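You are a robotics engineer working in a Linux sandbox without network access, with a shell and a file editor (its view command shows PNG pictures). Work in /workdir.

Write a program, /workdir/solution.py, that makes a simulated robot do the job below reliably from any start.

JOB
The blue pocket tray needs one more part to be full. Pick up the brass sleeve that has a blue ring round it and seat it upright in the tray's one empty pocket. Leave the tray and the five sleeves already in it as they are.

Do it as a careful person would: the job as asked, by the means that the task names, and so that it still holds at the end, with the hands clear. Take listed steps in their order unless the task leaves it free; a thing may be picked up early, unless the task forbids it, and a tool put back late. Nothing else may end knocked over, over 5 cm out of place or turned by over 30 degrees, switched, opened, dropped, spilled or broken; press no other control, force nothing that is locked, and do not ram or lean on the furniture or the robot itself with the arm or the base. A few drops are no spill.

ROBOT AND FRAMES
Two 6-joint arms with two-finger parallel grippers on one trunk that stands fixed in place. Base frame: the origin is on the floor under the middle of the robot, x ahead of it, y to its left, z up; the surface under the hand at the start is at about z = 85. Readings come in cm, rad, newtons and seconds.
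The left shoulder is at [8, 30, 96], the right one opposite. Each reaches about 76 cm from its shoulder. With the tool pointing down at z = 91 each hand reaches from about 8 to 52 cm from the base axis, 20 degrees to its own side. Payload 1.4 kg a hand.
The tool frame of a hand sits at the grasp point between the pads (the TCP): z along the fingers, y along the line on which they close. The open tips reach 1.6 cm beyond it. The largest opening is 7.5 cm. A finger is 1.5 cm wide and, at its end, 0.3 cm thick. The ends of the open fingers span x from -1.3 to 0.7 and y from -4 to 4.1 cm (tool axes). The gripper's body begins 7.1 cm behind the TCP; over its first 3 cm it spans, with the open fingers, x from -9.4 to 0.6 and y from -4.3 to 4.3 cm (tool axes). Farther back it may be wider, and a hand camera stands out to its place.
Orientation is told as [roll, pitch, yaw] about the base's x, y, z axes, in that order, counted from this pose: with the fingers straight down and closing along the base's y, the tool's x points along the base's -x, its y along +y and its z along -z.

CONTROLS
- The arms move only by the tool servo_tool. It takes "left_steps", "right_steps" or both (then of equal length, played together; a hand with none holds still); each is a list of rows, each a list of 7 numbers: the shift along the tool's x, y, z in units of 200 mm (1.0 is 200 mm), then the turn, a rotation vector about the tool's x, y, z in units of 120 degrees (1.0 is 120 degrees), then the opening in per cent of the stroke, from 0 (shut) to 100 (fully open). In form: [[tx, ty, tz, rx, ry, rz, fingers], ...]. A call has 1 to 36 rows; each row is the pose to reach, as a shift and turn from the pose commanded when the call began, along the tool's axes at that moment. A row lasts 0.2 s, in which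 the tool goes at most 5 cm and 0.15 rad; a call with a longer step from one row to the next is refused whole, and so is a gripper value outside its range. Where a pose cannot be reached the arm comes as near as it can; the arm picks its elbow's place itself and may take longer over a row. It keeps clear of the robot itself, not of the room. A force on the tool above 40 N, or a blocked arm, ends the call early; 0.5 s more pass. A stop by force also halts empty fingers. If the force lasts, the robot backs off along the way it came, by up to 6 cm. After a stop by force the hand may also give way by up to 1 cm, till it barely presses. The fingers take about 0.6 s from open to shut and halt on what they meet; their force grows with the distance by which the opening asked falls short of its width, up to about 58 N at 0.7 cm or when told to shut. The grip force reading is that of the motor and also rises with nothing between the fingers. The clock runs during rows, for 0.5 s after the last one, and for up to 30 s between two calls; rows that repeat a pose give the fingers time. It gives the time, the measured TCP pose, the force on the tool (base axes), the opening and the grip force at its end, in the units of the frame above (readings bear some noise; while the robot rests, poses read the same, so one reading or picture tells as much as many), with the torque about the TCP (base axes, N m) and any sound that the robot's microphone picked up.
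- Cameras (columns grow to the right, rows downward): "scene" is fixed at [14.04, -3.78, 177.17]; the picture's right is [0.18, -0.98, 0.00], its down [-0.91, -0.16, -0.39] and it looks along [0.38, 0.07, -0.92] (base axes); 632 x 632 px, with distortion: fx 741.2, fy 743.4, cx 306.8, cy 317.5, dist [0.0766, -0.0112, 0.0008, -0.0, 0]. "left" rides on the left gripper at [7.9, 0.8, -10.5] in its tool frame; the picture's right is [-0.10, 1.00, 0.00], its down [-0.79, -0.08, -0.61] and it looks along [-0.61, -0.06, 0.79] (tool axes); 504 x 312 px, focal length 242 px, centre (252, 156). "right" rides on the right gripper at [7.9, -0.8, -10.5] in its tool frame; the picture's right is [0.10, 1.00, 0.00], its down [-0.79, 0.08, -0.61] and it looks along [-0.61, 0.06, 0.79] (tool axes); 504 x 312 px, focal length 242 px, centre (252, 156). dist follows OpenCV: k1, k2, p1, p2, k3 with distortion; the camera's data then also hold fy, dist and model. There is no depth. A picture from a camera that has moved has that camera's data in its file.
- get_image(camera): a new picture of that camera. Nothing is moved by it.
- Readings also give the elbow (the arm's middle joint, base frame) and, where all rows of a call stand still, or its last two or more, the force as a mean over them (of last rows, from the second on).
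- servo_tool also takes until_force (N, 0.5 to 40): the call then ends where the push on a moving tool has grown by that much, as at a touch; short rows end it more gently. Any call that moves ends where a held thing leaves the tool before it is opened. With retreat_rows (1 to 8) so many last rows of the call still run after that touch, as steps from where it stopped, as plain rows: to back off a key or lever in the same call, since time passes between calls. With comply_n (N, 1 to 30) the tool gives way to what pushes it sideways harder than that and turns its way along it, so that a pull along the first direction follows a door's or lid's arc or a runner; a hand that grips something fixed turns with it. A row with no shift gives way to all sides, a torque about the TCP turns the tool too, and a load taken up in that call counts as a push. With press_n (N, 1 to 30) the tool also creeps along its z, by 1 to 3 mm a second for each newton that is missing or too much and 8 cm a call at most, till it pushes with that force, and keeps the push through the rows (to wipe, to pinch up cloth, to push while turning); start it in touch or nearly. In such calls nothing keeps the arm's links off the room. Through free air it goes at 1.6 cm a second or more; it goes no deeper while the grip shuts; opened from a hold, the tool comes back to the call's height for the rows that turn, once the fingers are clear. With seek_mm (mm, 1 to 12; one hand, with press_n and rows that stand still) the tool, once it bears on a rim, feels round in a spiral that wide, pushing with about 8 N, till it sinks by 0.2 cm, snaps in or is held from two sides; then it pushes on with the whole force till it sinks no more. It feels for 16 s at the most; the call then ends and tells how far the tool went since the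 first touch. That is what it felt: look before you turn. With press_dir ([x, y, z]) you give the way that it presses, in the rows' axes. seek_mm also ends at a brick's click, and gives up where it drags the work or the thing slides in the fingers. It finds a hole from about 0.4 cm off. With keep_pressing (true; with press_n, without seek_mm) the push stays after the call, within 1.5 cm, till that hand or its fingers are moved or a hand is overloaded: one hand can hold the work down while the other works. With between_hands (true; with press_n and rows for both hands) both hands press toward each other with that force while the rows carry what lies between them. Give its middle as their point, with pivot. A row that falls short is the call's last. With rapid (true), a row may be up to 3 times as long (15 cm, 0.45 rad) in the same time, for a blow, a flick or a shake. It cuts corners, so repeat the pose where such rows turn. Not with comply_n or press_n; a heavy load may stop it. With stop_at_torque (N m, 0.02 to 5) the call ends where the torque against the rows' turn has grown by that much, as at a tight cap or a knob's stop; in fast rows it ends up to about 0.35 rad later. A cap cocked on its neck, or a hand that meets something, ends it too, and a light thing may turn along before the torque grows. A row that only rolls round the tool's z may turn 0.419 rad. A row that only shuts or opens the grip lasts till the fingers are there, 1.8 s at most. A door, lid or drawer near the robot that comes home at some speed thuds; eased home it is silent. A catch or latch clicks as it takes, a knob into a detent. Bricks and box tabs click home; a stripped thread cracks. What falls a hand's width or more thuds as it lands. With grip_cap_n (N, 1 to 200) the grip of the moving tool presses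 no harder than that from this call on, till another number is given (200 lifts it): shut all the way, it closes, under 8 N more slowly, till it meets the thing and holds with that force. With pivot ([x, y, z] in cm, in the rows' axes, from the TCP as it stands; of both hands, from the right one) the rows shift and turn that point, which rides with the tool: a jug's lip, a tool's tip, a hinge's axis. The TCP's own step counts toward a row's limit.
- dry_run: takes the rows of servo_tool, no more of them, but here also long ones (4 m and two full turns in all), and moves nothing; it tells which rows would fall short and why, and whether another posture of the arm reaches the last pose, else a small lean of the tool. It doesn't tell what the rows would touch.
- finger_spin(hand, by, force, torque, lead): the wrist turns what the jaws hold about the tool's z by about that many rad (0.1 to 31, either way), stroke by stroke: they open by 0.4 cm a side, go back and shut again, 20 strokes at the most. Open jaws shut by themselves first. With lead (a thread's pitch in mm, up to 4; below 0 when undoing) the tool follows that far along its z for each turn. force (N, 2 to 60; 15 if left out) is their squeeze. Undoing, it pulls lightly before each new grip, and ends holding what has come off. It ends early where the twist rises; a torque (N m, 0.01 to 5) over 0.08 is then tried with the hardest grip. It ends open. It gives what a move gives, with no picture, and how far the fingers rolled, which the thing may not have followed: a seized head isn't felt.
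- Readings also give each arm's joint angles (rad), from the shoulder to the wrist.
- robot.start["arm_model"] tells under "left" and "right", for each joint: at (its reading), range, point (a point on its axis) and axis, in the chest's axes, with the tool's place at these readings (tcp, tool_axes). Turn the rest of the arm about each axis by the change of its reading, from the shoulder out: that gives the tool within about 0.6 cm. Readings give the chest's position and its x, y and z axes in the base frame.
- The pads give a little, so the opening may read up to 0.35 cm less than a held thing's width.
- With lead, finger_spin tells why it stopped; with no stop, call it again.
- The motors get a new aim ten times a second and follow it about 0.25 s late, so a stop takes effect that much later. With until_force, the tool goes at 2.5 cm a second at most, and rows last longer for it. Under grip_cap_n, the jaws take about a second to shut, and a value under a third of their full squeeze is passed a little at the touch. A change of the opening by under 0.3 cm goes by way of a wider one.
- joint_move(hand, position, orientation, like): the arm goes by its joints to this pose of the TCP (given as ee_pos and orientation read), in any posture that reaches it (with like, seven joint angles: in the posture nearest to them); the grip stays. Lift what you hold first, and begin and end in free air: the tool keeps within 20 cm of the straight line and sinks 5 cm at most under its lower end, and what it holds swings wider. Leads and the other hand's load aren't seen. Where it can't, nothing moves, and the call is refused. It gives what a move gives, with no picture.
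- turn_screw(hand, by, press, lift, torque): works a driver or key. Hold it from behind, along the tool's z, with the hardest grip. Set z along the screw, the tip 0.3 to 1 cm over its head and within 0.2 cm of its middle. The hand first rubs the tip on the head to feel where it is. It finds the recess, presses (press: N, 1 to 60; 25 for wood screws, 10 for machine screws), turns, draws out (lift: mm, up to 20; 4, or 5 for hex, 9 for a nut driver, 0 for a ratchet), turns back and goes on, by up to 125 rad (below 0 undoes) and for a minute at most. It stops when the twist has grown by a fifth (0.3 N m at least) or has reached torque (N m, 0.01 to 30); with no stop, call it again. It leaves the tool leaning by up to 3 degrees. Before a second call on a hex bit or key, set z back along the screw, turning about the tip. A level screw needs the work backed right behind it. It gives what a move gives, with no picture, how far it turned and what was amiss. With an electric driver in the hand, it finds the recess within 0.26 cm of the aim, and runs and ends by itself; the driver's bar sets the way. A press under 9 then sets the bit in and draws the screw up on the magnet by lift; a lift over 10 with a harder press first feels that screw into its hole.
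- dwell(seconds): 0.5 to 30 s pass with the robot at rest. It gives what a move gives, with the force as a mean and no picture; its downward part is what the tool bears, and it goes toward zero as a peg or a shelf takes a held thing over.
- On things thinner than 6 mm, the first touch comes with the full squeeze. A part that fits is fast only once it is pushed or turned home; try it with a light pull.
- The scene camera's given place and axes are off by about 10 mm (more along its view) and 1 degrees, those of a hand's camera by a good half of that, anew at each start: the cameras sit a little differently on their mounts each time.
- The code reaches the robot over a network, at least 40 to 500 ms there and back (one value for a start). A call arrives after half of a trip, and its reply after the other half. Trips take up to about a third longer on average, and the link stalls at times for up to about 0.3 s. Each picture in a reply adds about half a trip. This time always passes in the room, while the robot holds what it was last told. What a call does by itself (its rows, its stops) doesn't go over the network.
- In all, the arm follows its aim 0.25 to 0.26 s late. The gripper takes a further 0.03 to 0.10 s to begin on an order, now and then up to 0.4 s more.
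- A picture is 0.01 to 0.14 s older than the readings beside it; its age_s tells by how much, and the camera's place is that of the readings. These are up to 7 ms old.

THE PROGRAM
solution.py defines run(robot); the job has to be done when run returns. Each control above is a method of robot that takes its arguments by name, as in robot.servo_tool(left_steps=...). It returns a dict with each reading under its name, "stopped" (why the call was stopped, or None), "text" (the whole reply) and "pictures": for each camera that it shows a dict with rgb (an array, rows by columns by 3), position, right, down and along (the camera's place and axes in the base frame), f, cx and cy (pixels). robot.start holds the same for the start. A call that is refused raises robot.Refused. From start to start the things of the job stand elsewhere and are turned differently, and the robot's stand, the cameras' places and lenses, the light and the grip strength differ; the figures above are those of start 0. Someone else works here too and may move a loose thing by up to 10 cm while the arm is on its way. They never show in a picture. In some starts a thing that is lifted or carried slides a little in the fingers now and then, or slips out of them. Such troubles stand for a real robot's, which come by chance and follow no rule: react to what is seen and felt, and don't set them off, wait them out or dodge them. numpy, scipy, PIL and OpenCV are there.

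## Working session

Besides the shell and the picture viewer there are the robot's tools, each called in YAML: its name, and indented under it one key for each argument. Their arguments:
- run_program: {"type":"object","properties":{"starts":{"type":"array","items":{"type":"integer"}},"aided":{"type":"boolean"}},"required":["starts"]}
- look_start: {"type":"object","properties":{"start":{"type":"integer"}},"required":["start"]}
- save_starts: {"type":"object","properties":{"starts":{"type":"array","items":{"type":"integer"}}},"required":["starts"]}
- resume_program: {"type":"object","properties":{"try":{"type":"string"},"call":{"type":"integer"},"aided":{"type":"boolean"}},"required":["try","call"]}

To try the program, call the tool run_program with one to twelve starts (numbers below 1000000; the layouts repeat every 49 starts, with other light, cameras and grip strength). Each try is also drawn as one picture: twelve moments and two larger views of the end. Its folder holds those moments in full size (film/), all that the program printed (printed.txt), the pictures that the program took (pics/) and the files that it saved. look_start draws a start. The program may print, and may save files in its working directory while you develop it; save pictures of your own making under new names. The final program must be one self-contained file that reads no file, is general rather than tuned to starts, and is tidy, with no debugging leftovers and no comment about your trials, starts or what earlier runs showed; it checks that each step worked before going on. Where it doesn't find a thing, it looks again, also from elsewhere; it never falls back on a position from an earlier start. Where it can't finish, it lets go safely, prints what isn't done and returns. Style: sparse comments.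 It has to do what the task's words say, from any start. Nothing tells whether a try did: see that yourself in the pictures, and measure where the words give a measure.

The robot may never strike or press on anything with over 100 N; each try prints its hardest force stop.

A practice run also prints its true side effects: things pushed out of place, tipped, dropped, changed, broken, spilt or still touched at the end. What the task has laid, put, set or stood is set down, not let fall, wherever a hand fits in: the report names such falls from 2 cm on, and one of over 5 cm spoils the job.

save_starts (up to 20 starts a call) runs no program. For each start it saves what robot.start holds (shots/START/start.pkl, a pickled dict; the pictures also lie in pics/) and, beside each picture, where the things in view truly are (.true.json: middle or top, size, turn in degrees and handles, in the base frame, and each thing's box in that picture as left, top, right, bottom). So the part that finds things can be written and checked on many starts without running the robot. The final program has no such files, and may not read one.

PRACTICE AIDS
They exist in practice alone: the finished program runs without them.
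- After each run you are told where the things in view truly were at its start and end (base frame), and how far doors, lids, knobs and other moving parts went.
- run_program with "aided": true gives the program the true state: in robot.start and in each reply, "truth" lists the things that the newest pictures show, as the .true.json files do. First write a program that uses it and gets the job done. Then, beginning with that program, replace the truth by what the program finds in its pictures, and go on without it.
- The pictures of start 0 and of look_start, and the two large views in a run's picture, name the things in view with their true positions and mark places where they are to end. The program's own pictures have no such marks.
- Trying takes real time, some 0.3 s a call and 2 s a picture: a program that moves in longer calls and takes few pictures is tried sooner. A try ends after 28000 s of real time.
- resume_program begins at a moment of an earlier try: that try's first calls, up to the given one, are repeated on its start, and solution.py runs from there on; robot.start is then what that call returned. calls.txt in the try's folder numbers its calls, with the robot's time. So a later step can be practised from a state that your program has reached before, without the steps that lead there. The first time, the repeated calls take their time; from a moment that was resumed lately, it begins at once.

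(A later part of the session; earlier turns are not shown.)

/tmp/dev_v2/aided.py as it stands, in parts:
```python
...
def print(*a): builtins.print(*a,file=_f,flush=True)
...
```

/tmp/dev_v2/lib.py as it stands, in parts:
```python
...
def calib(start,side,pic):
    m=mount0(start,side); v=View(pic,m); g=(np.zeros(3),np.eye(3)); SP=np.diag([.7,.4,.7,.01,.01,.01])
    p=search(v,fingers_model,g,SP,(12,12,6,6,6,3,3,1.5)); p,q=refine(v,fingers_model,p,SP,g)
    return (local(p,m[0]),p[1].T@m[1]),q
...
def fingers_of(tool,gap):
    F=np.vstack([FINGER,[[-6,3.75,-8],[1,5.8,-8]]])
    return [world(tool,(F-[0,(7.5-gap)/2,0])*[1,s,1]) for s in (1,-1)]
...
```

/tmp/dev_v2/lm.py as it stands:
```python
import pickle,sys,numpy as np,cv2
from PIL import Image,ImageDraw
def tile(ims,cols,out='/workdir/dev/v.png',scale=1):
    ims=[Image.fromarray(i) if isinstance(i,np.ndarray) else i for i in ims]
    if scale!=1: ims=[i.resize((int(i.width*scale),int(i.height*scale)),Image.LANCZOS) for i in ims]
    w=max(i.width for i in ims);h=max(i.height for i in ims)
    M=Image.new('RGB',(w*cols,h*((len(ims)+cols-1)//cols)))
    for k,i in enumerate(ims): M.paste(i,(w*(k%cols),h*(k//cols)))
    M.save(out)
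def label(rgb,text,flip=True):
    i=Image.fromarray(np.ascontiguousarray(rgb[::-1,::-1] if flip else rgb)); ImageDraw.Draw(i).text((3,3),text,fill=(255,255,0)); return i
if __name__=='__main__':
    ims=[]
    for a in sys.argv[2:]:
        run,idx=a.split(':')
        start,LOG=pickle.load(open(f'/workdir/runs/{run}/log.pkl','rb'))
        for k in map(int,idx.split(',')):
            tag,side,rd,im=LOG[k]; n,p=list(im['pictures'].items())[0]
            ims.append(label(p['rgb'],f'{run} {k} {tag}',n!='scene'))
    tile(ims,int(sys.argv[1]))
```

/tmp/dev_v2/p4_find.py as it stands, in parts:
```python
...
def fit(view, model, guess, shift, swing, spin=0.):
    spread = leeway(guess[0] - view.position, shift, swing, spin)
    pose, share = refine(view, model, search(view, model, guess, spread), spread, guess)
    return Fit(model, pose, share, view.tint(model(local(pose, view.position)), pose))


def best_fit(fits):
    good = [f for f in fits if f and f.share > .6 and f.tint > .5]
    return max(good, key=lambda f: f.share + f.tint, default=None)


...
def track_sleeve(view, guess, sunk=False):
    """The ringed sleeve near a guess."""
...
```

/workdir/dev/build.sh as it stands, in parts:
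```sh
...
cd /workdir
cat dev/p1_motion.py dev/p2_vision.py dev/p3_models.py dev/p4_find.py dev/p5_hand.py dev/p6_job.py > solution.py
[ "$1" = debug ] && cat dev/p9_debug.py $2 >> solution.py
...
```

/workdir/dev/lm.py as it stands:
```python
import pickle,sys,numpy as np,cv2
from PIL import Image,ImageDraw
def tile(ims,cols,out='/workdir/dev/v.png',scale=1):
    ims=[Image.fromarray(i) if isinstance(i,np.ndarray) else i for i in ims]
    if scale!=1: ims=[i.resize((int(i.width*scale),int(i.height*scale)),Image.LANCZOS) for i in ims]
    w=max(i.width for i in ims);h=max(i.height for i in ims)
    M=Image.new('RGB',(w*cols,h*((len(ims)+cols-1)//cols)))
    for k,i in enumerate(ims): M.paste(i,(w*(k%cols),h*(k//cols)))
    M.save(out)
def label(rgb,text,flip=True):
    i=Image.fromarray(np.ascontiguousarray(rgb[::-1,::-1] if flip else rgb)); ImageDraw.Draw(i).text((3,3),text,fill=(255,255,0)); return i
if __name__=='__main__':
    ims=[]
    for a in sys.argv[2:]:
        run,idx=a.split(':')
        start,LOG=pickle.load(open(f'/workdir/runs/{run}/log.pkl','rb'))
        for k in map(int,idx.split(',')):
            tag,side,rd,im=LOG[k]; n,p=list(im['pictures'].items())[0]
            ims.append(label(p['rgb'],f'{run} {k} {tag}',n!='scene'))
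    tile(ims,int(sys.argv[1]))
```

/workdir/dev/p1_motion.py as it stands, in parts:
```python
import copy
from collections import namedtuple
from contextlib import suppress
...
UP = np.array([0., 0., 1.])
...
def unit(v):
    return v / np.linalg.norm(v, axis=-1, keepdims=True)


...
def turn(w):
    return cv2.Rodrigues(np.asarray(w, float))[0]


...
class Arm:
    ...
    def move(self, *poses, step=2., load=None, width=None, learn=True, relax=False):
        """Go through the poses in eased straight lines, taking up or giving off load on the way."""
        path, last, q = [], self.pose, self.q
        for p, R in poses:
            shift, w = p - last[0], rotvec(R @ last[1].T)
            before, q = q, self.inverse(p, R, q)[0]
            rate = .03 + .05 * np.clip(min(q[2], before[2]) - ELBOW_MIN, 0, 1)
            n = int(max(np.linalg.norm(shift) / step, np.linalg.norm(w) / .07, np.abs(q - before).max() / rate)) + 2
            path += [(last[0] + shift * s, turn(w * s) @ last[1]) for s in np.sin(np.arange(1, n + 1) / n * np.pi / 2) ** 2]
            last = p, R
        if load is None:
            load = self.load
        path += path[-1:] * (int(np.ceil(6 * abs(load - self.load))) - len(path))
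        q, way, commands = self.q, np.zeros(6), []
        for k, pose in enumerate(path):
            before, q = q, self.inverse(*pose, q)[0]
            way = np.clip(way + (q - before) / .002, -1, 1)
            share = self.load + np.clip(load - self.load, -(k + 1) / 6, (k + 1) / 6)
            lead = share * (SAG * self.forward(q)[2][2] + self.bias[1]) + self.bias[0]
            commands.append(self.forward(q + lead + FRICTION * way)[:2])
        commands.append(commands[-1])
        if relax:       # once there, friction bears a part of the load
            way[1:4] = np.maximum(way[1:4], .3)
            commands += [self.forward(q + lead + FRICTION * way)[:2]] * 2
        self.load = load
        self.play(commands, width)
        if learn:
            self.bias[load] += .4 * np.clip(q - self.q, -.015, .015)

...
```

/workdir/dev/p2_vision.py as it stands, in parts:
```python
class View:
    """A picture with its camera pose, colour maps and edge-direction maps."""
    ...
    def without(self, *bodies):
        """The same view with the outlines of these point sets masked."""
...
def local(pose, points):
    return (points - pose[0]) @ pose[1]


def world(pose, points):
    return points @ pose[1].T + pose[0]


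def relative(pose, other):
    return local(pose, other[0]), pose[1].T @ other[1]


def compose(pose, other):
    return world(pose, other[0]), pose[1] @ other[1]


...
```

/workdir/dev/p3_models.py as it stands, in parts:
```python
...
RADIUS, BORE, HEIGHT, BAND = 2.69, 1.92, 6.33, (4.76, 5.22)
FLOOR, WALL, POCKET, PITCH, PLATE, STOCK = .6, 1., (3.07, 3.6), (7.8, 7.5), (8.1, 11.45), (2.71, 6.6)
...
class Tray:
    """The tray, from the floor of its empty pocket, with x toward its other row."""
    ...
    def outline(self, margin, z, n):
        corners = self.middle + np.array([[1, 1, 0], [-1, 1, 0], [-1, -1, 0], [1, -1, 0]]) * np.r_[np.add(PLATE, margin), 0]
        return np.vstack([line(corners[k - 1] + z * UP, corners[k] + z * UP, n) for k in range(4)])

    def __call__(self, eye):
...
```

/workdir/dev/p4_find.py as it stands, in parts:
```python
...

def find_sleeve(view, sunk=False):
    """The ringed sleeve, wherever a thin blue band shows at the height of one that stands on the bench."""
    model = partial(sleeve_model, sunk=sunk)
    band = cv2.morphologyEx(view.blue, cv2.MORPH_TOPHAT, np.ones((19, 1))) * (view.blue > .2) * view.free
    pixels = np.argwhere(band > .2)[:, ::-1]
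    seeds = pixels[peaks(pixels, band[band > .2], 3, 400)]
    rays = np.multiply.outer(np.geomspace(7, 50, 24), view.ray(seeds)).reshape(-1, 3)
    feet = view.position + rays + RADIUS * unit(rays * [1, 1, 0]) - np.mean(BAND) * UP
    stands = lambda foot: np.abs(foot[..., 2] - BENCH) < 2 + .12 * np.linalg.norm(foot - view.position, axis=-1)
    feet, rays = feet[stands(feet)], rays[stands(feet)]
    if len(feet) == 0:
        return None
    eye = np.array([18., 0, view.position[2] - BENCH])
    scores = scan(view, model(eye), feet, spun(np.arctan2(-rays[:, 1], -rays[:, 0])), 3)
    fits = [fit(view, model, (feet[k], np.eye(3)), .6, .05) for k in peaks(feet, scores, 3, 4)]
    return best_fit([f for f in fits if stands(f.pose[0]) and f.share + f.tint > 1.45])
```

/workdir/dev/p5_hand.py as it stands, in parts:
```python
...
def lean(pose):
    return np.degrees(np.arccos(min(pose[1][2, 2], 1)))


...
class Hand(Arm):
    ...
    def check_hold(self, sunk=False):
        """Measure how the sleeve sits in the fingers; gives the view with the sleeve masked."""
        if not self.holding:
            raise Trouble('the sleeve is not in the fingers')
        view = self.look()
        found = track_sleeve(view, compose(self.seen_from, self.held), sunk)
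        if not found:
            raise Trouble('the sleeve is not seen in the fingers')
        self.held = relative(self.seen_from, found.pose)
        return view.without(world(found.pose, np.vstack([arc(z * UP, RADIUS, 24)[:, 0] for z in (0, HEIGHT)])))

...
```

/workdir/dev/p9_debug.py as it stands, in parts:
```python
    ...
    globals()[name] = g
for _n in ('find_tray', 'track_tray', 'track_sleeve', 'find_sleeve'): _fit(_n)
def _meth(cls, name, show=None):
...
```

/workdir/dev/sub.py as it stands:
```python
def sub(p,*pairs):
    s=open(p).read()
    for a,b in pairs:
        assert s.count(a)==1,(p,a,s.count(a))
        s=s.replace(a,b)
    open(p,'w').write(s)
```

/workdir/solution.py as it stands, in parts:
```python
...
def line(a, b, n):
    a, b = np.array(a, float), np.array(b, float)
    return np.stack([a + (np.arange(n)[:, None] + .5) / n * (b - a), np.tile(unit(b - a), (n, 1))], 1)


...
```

View /workdir/dev/v.png

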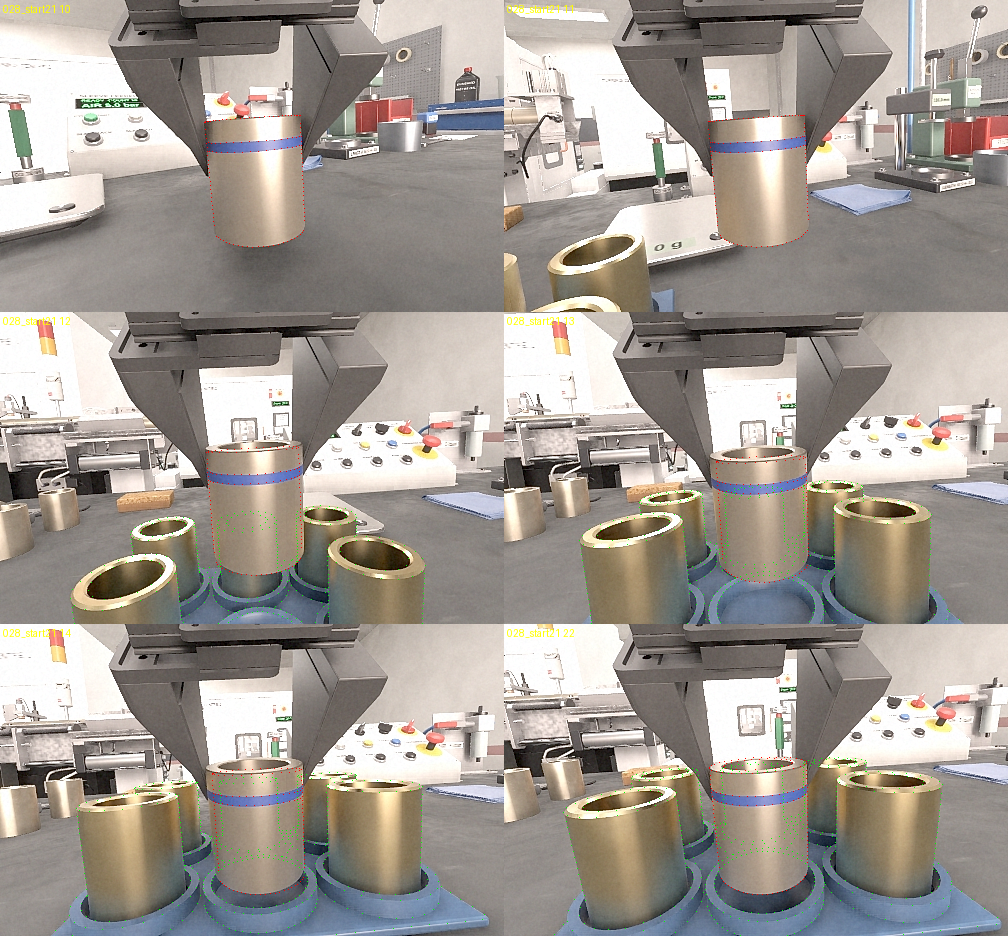

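```bash
cd /workdir; nproc; cat > dev/t16.py <<'E'
exec(open('/workdir/dev/lib.py').read())
from multiprocessing import Pool
def leeway(lever, shift, swing, spin=0.):
    parts = np.zeros((6, 9))
    parts[:3, :3] = np.eye(3) * shift
    parts[:, 3:6] = swing * np.vstack([np.cross(np.eye(3), lever).T, np.eye(3)])
    parts[3:, 6:] = np.eye(3) * spin
    return np.linalg.cholesky(parts @ parts.T)
def variant(stages, ok, edge=0):
    def track(view, guess, sunk):
        fits = []
        for shift, swing, tip in stages:
            fits.append(fit(view, partial(sleeve_model, sunk=sunk), guess, shift, swing, np.array([tip, tip, 0])))
            if fits[-1].share > ok and fits[-1].tint > .5: break
        return best_fit(fits)
    return track
V = dict(old=variant(((.3,.03,0),(.8,.08,0)),.8),
         a=variant(((.3,.03,0),(.6,.02,.1)),.93),
         b=variant(((.3,.02,.05),(.8,.03,.1)),.9),
         c=variant(((.3,.03,0),(.5,.02,.06),(.8,.02,.15)),.95),
         d=variant(((.3,.01,.04),(.5,.01,.08),(.8,.02,.15)),.95))
def one(d):
    start,LOG=pickle.load(open(d+'/log.pkl','rb')); out=[]; mounts={}; prev={}; free=None
    for k,e in enumerate(LOG):
        side=e['cam']
        if side=='scene': continue
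        gap=e['reading'][side+'_grip_width']
        if side not in mounts and gap>7.3: mounts[side]=calib(start,side,e['pic'])[0]
        F=[f for f in e['fits'] if f[0]=='track_sleeve' and f[2]]; T=[f for f in e['fits'] if f[0]=='track_tray' and f[2]]
        if not F: continue
        cam=F[0][1]
        if gap>6: prev={n:relative(cam,F[0][2][0]) for n in V}; continue
        tool=compose(cam,relative(mounts[side],(np.zeros(3),np.eye(3))))
        view=View(e['pic'],cam).without(*fingers_of(tool,gap))
        sunk=bool(T) and local(T[0][2][0],F[0][2][0][0])[2]<1.25
        tr=[x for x in e.get('truth') or [] if x['name'].startswith('blue')]; pk=[x for x in e.get('truth') or [] if x['name'].startswith('front')]
        row=dict(d=d[14:],k=k,tilt=tr[0]['tilt'] if tr else None)
        if tr and pk: row['true']=np.array(tr[0]['centre'])-pk[0]['top']
        for n,f in V.items():
            r=f(view,compose(cam,prev[n]),sunk)
            if not r: row[n]=None; continue
            rel=relative(cam,r.pose); jump=np.degrees(np.linalg.norm(np.cross(rel[1][:,2],prev[n][1][:,2]))); prev[n]=rel
            p=relative(T[0][2][0],r.pose) if T else None
            row[n]=(r.share,jump,p and lean(p),p and world(p,3.17*UP))
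        out.append(row)
    return out
if __name__=='__main__':
    ds=sorted(sum([glob.glob(f'/workdir/runs/{a}*') for a in sys.argv[1:]],[]))
    with Pool(4) as P: rows=sum(P.map(one,ds),[])
    pickle.dump(rows,open('/tmp/t16.pkl','wb'))
    for n in V:
        R=[r for r in rows if r[n]]
        A=[r for r in R if r['tilt'] is not None and r[n][2] is not None]
        e=np.array([r[n][2]-r['tilt'] for r in A]); pe=np.array([r[n][3]-r['true'] for r in A if 'true' in r])
        j=np.array([r[n][1] for r in R])
        print(n,'lost',len(rows)-len(R),'share %.3f min %.2f'%(np.mean([r[n][0] for r in R]),min(r[n][0] for r in R)),'jump med %.2f p90 %.2f max %.1f'%(np.median(j),np.percentile(j,90),j.max()),
              *(('tilt err rms %.2f max %.1f'%(np.sqrt((e**2).mean()),np.abs(e).max()),'pos',pe.mean(0),pe.std(0),np.abs(pe).max(0)) if len(A) else ()))
    for r in rows:
        if r['tilt'] and r['tilt']>=3: print(r['d'],r['k'],r['tilt'],*[f"{n}:{r[n][0]:.2f}/{r[n][2] if r[n][2] is not None else -1:.1f}" if r[n] else n+':-' for n in V])
E
time OMP_NUM_THREADS=1 python3 dev/t16.py 027 028
```

```text
2
old lost 0 share 0.961 min 0.68 jump med 0.25 p90 0.81 max 3.5 tilt err rms 1.27 max 6.7 pos [ 0.04 -0.    0.  ] [0.16 0.04 0.13] [0.76 0.2  0.51]
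a lost 0 share 0.961 min 0.68 jump med 0.25 p90 0.81 max 5.5 tilt err rms 1.30 max 6.8 pos [ 0.04 -0.    0.  ] [0.16 0.04 0.12] [0.74 0.2  0.51]
b lost 1 share 0.833 min 0.61 jump med 0.56 p90 5.43 max 12.6 tilt err rms 7.30 max 12.8 pos [ 0.5  -0.06 -0.49] [0.46 0.1  0.41] [1.18 0.36 1.14]
c lost 0 share 0.962 min 0.68 jump med 0.26 p90 0.82 max 8.2 tilt err rms 1.59 max 8.2 pos [ 0.04  0.   -0.  ] [0.16 0.04 0.13] [0.73 0.19 0.51]
d lost 0 share 0.934 min 0.65 jump med 0.32 p90 1.72 max 10.4 tilt err rms 3.05 max 10.1 pos [ 0.09 -0.01 -0.07] [0.24 0.05 0.25] [0.88 0.22 0.87]
(np.float64(0.9459459459459459), np.float64(3.6948075932036293), None, None) 10 3 old:0.90/-1.0 a:0.90/-1.0 b:0.95/-1.0 c:0.90/-1.0 d:0.95/-1.0
(np.float64(0.991304347826087), np.float64(2.688385273558383), np.float64(3.2755937630434375), array([-0.16,  0.04, 11.6 ])) 11 3 old:0.97/2.7 a:0.97/2.7 b:0.99/3.3 c:0.97/2.7 d:0.99/3.3
(np.float64(0.953125), np.float64(2.942815455409641), None, None) 13 5 old:0.91/-1.0 a:0.96/-1.0 b:0.95/-1.0 c:0.95/-1.0 d:0.95/-1.0
(np.float64(0.990990990990991), np.float64(3.847283801581765), np.float64(4.470885041864081), array([-0.02,  0.29,  7.38])) 25 4 old:0.97/3.9 a:0.97/3.9 b:0.98/4.5 c:0.97/3.9 d:0.99/4.5
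(np.float64(0.9298245614035088), np.float64(3.8059258793552364), None, None) 19 4 old:0.90/-1.0 a:0.90/-1.0 b:0.93/-1.0 c:0.90/-1.0 d:0.93/-1.0
(np.float64(0.9354838709677419), np.float64(2.375062404864469), np.float64(3.2968965572463356), array([ 0.07, -0.29, 10.73])) 12 4 old:0.85/1.5 a:0.85/1.5 b:0.97/3.1 c:0.85/1.5 d:0.94/3.3
(np.float64(0.9333333333333333), np.float64(1.6643213228777978), np.float64(6.193638424872207), array([-0.47, -0.02,  7.54])) 13 6 old:0.79/0.9 a:0.79/0.7 b:0.93/6.2 c:0.78/0.6 d:0.93/6.2
(np.float64(0.9256198347107438), np.float64(0.2453145043965794), np.float64(6.66627025841331), array([-0.91,  0.03,  5.29])) 14 7 old:0.74/0.3 a:0.75/0.2 b:0.93/6.5 c:0.77/0.3 d:0.93/6.7
(np.float64(0.95), np.float64(0.09239440163545226), np.float64(7.2624011304121865), array([-0.74,  0.26,  5.41])) 15 7 old:0.74/0.9 a:0.76/0.5 b:0.93/6.7 c:0.76/0.6 d:0.95/7.3
(np.float64(0.9586776859504132), np.float64(0.11015943579699612), np.float64(6.814278163722744), array([-0.73,  0.18,  5.52])) 16 7 old:0.81/0.7 a:0.79/0.4 b:0.96/6.2 c:0.81/0.4 d:0.96/6.8
(np.float64(0.9494949494949495), np.float64(0.7974664159802447), np.float64(4.6740248528463955), array([-0.46, -0.01,  5.34])) 17 5 old:0.78/1.4 a:0.76/1.2 b:0.92/5.7 c:0.75/1.2 d:0.95/4.7
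(np.float64(0.972972972972973), np.float64(6.993968733583038), np.float64(4.108998445778186), array([-0.36, -0.1 ,  3.7 ])) 18 4 old:0.96/3.8 a:0.96/3.6 b:0.99/4.5 c:0.96/3.7 d:0.97/4.1
(np.float64(0.7425742574257426), np.float64(4.058857666574998), np.float64(0.6658906717476293), array([0.57, 0.15, 4.82])) 19 3 old:0.73/3.0 a:0.71/2.7 b:0.85/1.3 c:0.73/2.9 d:0.74/0.7
real	1m52.973s
user	3m6.392s
sys	0m1.216s
```

```bash
cd /workdir; python3 - <<'E'
s=open('dev/t16.py').read()
a=s.index("V = dict("); b=s.index("def one(d)")
s=s[:a]+'''old=variant(((.3,.03,0),(.8,.08,0)),.8)
def tipper(ok, angles, margin, shift=.3, swing=.03):
    def track(view, guess, sunk):
        found = old(view, guess, sunk)
        if found and found.share > ok: return found
        t, R = found.pose if found else guess
        across = unit(np.cross(R[:, 2], t - view.position)); ring = BAND[0] * R[:, 2]
        fits = [fit(view, partial(sleeve_model, sunk=sunk), (t + ring - W @ ring, W @ R), shift, swing) for W in (turn(a * across) for a in angles)]
        best = best_fit(fits)
        return best if best and (not found or best.share > found.share + margin) else found
    return track
V = dict(old=old, e=tipper(.93,(-.14,-.07,.07,.14),0), f=tipper(.93,(-.14,-.07,.07,.14),.04), g=tipper(.95,(-.1,-.05,.05,.1),.03), h=tipper(.93,(-.08,.08),.03))
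'''+s[b:]
s=s.replace("row=dict(d=d[14:]","row=dict(run=d[14:]").replace("print(r['d']","print(r['run']").replace("if r['tilt'] and r['tilt']>=3:","if r['tilt'] and r['tilt']>=3 or any(r[n] and r['old'] and abs(r[n][1]-r['old'][1])>2 for n in V):").replace("Pool(4)","Pool(2)")
open('dev/t16.py','w').write(s)
E
time OMP_NUM_THREADS=1 python3 dev/t16.py 027 028; OMP_NUM_THREADS=1 python3 dev/t16.py 026 025 017
```

```text
old lost 0 share 0.961 min 0.68 jump med 0.25 p90 0.81 max 3.5 tilt err rms 1.27 max 6.7 pos [ 0.04 -0.    0.  ] [0.16 0.04 0.13] [0.76 0.2  0.51]
e lost 0 share 0.968 min 0.73 jump med 0.26 p90 0.98 max 7.6 tilt err rms 0.95 max 7.6 pos [0.   0.   0.03] [0.06 0.03 0.05] [0.2  0.1  0.34]
f lost 0 share 0.967 min 0.73 jump med 0.24 p90 0.81 max 4.3 tilt err rms 0.53 max 2.2 pos [0.   0.   0.03] [0.06 0.03 0.04] [0.16 0.1  0.12]
g lost 0 share 0.968 min 0.68 jump med 0.26 p90 0.83 max 6.6 tilt err rms 0.82 max 6.7 pos [0.   0.   0.03] [0.06 0.03 0.05] [0.17 0.1  0.31]
h lost 0 share 0.967 min 0.68 jump med 0.25 p90 0.79 max 4.5 tilt err rms 0.58 max 2.8 pos [0.   0.   0.03] [0.06 0.03 0.04] [0.22 0.1  0.12]
027_start1 10 3 old:0.90/-1.0 e:0.90/-1.0 f:0.90/-1.0 g:0.90/-1.0 h:0.90/-1.0
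027_start1 11 3 old:0.97/2.7 e:0.97/2.7 f:0.97/2.7 g:0.97/2.7 h:0.97/2.7
027_start1 13 5 old:0.91/-1.0 e:0.96/-1.0 f:0.96/-1.0 g:0.96/-1.0 h:0.95/-1.0
027_start1 25 4 old:0.97/3.9 e:0.97/3.9 f:0.97/3.9 g:0.97/3.9 h:0.97/3.9
027_start12 24 0 old:0.93/0.6 e:0.95/7.6 f:0.93/0.6 g:0.93/6.7 h:0.93/0.6
027_start20 19 4 old:0.90/-1.0 e:0.93/-1.0 f:0.90/-1.0 g:0.95/-1.0 h:0.93/-1.0
027_start33 23 0 old:0.68/-1.0 e:0.73/-1.0 f:0.73/-1.0 g:0.68/-1.0 h:0.68/-1.0
028_start21 12 4 old:0.85/1.5 e:0.97/2.8 f:0.97/2.8 g:0.97/2.5 h:0.96/3.0
028_start21 13 6 old:0.79/0.9 e:0.97/4.6 f:0.97/4.6 g:0.96/4.5 h:0.98/4.7
028_start21 14 7 old:0.74/0.3 e:0.96/5.7 f:0.96/5.7 g:0.96/5.6 h:0.95/5.8
028_start21 15 7 old:0.74/0.9 e:0.96/7.0 f:0.96/7.0 g:0.96/7.0 h:0.96/7.1
028_start21 16 7 old:0.81/0.7 e:0.94/6.9 f:0.94/6.9 g:0.96/6.9 h:0.94/6.9
028_start21 17 5 old:0.78/1.4 e:0.95/3.8 f:0.95/3.8 g:0.96/4.2 h:0.94/3.7
028_start21 18 4 old:0.96/3.8 e:0.97/1.8 f:0.97/1.8 g:0.99/1.9 h:0.97/1.7
028_start21 19 3 old:0.73/3.0 e:0.96/2.5 f:0.96/2.5 g:0.96/2.5 h:0.97/2.3
028_start21 21 1 old:0.96/1.3 e:0.93/0.7 f:0.93/0.7 g:0.97/0.1 h:0.95/0.7
028_start39 83 0 old:0.91/0.6 e:0.94/2.5 f:0.91/0.6 g:0.91/0.6 h:0.94/2.8
old lost 0 share 0.955 min 0.79 jump med 0.24 p90 0.99 max 3.4
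e lost 0 share 0.961 min 0.82 jump med 0.32 p90 2.12 max 9.5
f lost 0 share 0.960 min 0.83 jump med 0.24 p90 1.14 max 6.5
g lost 0 share 0.963 min 0.90 jump med 0.28 p90 1.48 max 7.1
h lost 0 share 0.960 min 0.83 jump med 0.25 p90 1.23 max 6.6
017_start515 32 None old:0.91/0.8 e:0.96/5.6 f:0.96/5.6 g:0.98/5.1 h:0.98/5.8
017_start515 33 None old:0.97/1.2 e:0.97/1.5 f:0.97/1.5 g:0.95/0.8 h:0.95/1.3
017_start515 34 None old:0.83/0.2 e:0.96/4.6 f:0.96/4.6 g:0.94/4.2 h:0.93/4.8
017_start521 13 None old:0.90/0.3 e:0.93/3.0 f:0.90/0.3 g:0.97/2.1 h:0.90/0.3
017_start521 16 None old:0.88/0.2 e:0.88/3.9 f:0.88/0.2 g:0.93/1.2 h:0.88/0.2
017_start522 20 None old:0.92/-1.0 e:0.95/-1.0 f:0.92/-1.0 g:0.92/-1.0 h:0.92/-1.0
017_start522 21 None old:0.96/1.6 e:0.96/1.8 f:0.96/1.6 g:0.96/1.6 h:0.96/1.6
025_start498 25 None old:0.92/0.3 e:0.93/2.6 f:0.92/0.3 g:0.95/2.3 h:0.92/0.3
025_start498 26 None old:0.93/0.3 e:0.96/0.4 f:0.93/0.3 g:0.96/0.1 h:0.93/0.3
025_start528 8 None old:0.93/-1.0 e:0.93/-1.0 f:0.93/-1.0 g:0.97/-1.0 h:0.93/-1.0
025_start528 9 None old:0.92/-1.0 e:0.93/-1.0 f:0.92/-1.0 g:0.95/-1.0 h:0.92/-1.0
025_start528 20 None old:0.85/-1.0 e:0.93/-1.0 f:0.93/-1.0 g:0.94/-1.0 h:0.90/-1.0
025_start528 23 None old:0.84/0.2 e:0.87/3.9 f:0.87/3.9 g:0.92/2.6 h:0.91/4.2
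025_start528 24 None old:0.84/0.7 e:0.86/5.2 f:0.84/1.3 g:0.91/4.0 h:0.84/1.3
025_start528 25 None old:0.84/0.4 e:0.90/0.7 f:0.83/0.5 g:0.91/0.6 h:0.83/0.5
025_start528 26 None old:0.84/0.4 e:0.82/0.1 f:0.86/0.4 g:0.96/2.4 h:0.86/0.4
025_start577 24 None old:0.95/0.1 e:0.95/0.1 f:0.95/0.1 g:0.98/2.8 h:0.95/0.1
026_start590 10 None old:0.87/-1.0 e:0.93/-1.0 f:0.93/-1.0 g:0.93/-1.0 h:0.87/-1.0
026_start593 10 None old:0.92/-1.0 e:0.93/-1.0 f:0.92/-1.0 g:0.92/-1.0 h:0.92/-1.0
026_start593 24 None old:0.89/0.1 e:0.91/2.8 f:0.89/0.1 g:0.93/2.1 h:0.89/0.1
026_start593 27 None old:0.96/0.1 e:0.88/5.1 f:0.96/0.1 g:0.96/0.3 h:0.96/0.1
026_start604 10 None old:0.90/-1.0 e:0.93/-1.0 f:0.90/-1.0 g:0.93/-1.0 h:0.95/-1.0
026_start604 21 None old:0.79/1.7 e:1.00/3.5 f:1.00/3.5 g:0.98/4.0 h:0.98/3.6
026_start604 25 None old:0.82/2.2 e:0.95/5.1 f:0.93/7.4 g:0.93/7.7 h:0.93/7.5
026_start614 22 None old:0.90/0.7 e:0.92/4.1 f:0.90/0.7 g:0.90/0.7 h:0.90/0.7
026_start614 23 None old:0.90/0.4 e:0.93/0.7 f:0.90/0.4 g:0.90/0.4 h:0.90/0.4
026_start623 9 None old:0.93/-1.0 e:0.95/-1.0 f:0.93/-1.0 g:0.96/-1.0 h:0.96/-1.0
real	2m31.775s
user	3m53.167s
sys	0m1.409s
```

```bash
cd /workdir; cp -r dev /tmp/dev_v4; python3 - <<'E'
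import sys; sys.path.insert(0,'dev')
from sub import sub
sub('dev/p4_find.py',('''def find_sleeve(view, sunk=False):''','''def track_held(view, guess, sunk):
    """The sleeve in the fingers, where it may also have tipped toward or away from the camera."""
    found = track_sleeve(view, guess, sunk)
    if found and found.share > .93:
        return found
    t, R = found.pose if found else guess
    across, ring = unit(np.cross(R[:, 2], t - view.position)), BAND[0] * R[:, 2]
    tips = [turn(angle * across) for angle in (-.14, -.07, .07, .14)]
    tipped = best_fit([fit(view, partial(sleeve_model, sunk=sunk), (t + ring - tip @ ring, tip @ R), .3, .03)
                       for tip in tips])
    return tipped if tipped and (not found or tipped.share > found.share + .045) else found


def find_sleeve(view, sunk=False):'''))
sub('dev/p5_hand.py',("found = track_sleeve(view, compose(self.seen_from, self.held), sunk)","found = track_held(view, compose(self.seen_from, self.held), sunk)"))
sub('dev/p1_motion.py',('''            path += [(last[0] + shift * s, turn(w * s) @ last[1]) for s in np.sin(np.arange(1, n + 1) / n * np.pi / 2) ** 2]
''','''            eased = np.sin(np.arange(1, n + 1) / n * np.pi / 2) ** 2
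            path += [(last[0] + shift * s, turn(w * s) @ last[1]) for s in eased]
'''),('import copy\n','''"""Seat the blue-ringed sleeve in the tray's empty pocket.

Lengths are in cm; a pose is a (position, axes) pair. Tray, sleeve and fingers are measured by
fitting their outlines to pictures, and the hand's camera guides every approach.
"""
import copy
'''))
sub('dev/p3_models.py',('''        corners = self.middle + np.array([[1, 1, 0], [-1, 1, 0], [-1, -1, 0], [1, -1, 0]]) * np.r_[np.add(PLATE, margin), 0]
        return np.vstack([line(corners[k - 1] + z * UP, corners[k] + z * UP, n) for k in range(4)])
''','''        x, y = np.add(PLATE, margin)
        corners = self.middle + [[x, y, z], [-x, y, z], [-x, -y, z], [x, -y, z]]
        return np.vstack([line(corners[k - 1], corners[k], n) for k in range(4)])
'''))
E
sed -i "s/for _n in ('find_tray', 'track_tray', 'track_sleeve', 'find_sleeve')/for _n in ('find_tray', 'track_tray', 'track_sleeve', 'track_held', 'find_sleeve')/" dev/p9_debug.py
dev/build.sh debug; awk 'length>120{print FILENAME": "FNR": "length}' dev/p[1-6]_*.py; python3 -c "
import solution as s, numpy as np
print(s.Tray(1)(np.array([-20.,0,20])).edges.shape, s.Tray(0).outline(1,2,1)[:,0])"
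```

```text
1111 solution.py
(631, 2, 3) [[ 13.     0.     2.  ]
 [  3.9   12.45   2.  ]
 [ -5.2    0.     2.  ]
 [  3.9  -12.45   2.  ]]
```

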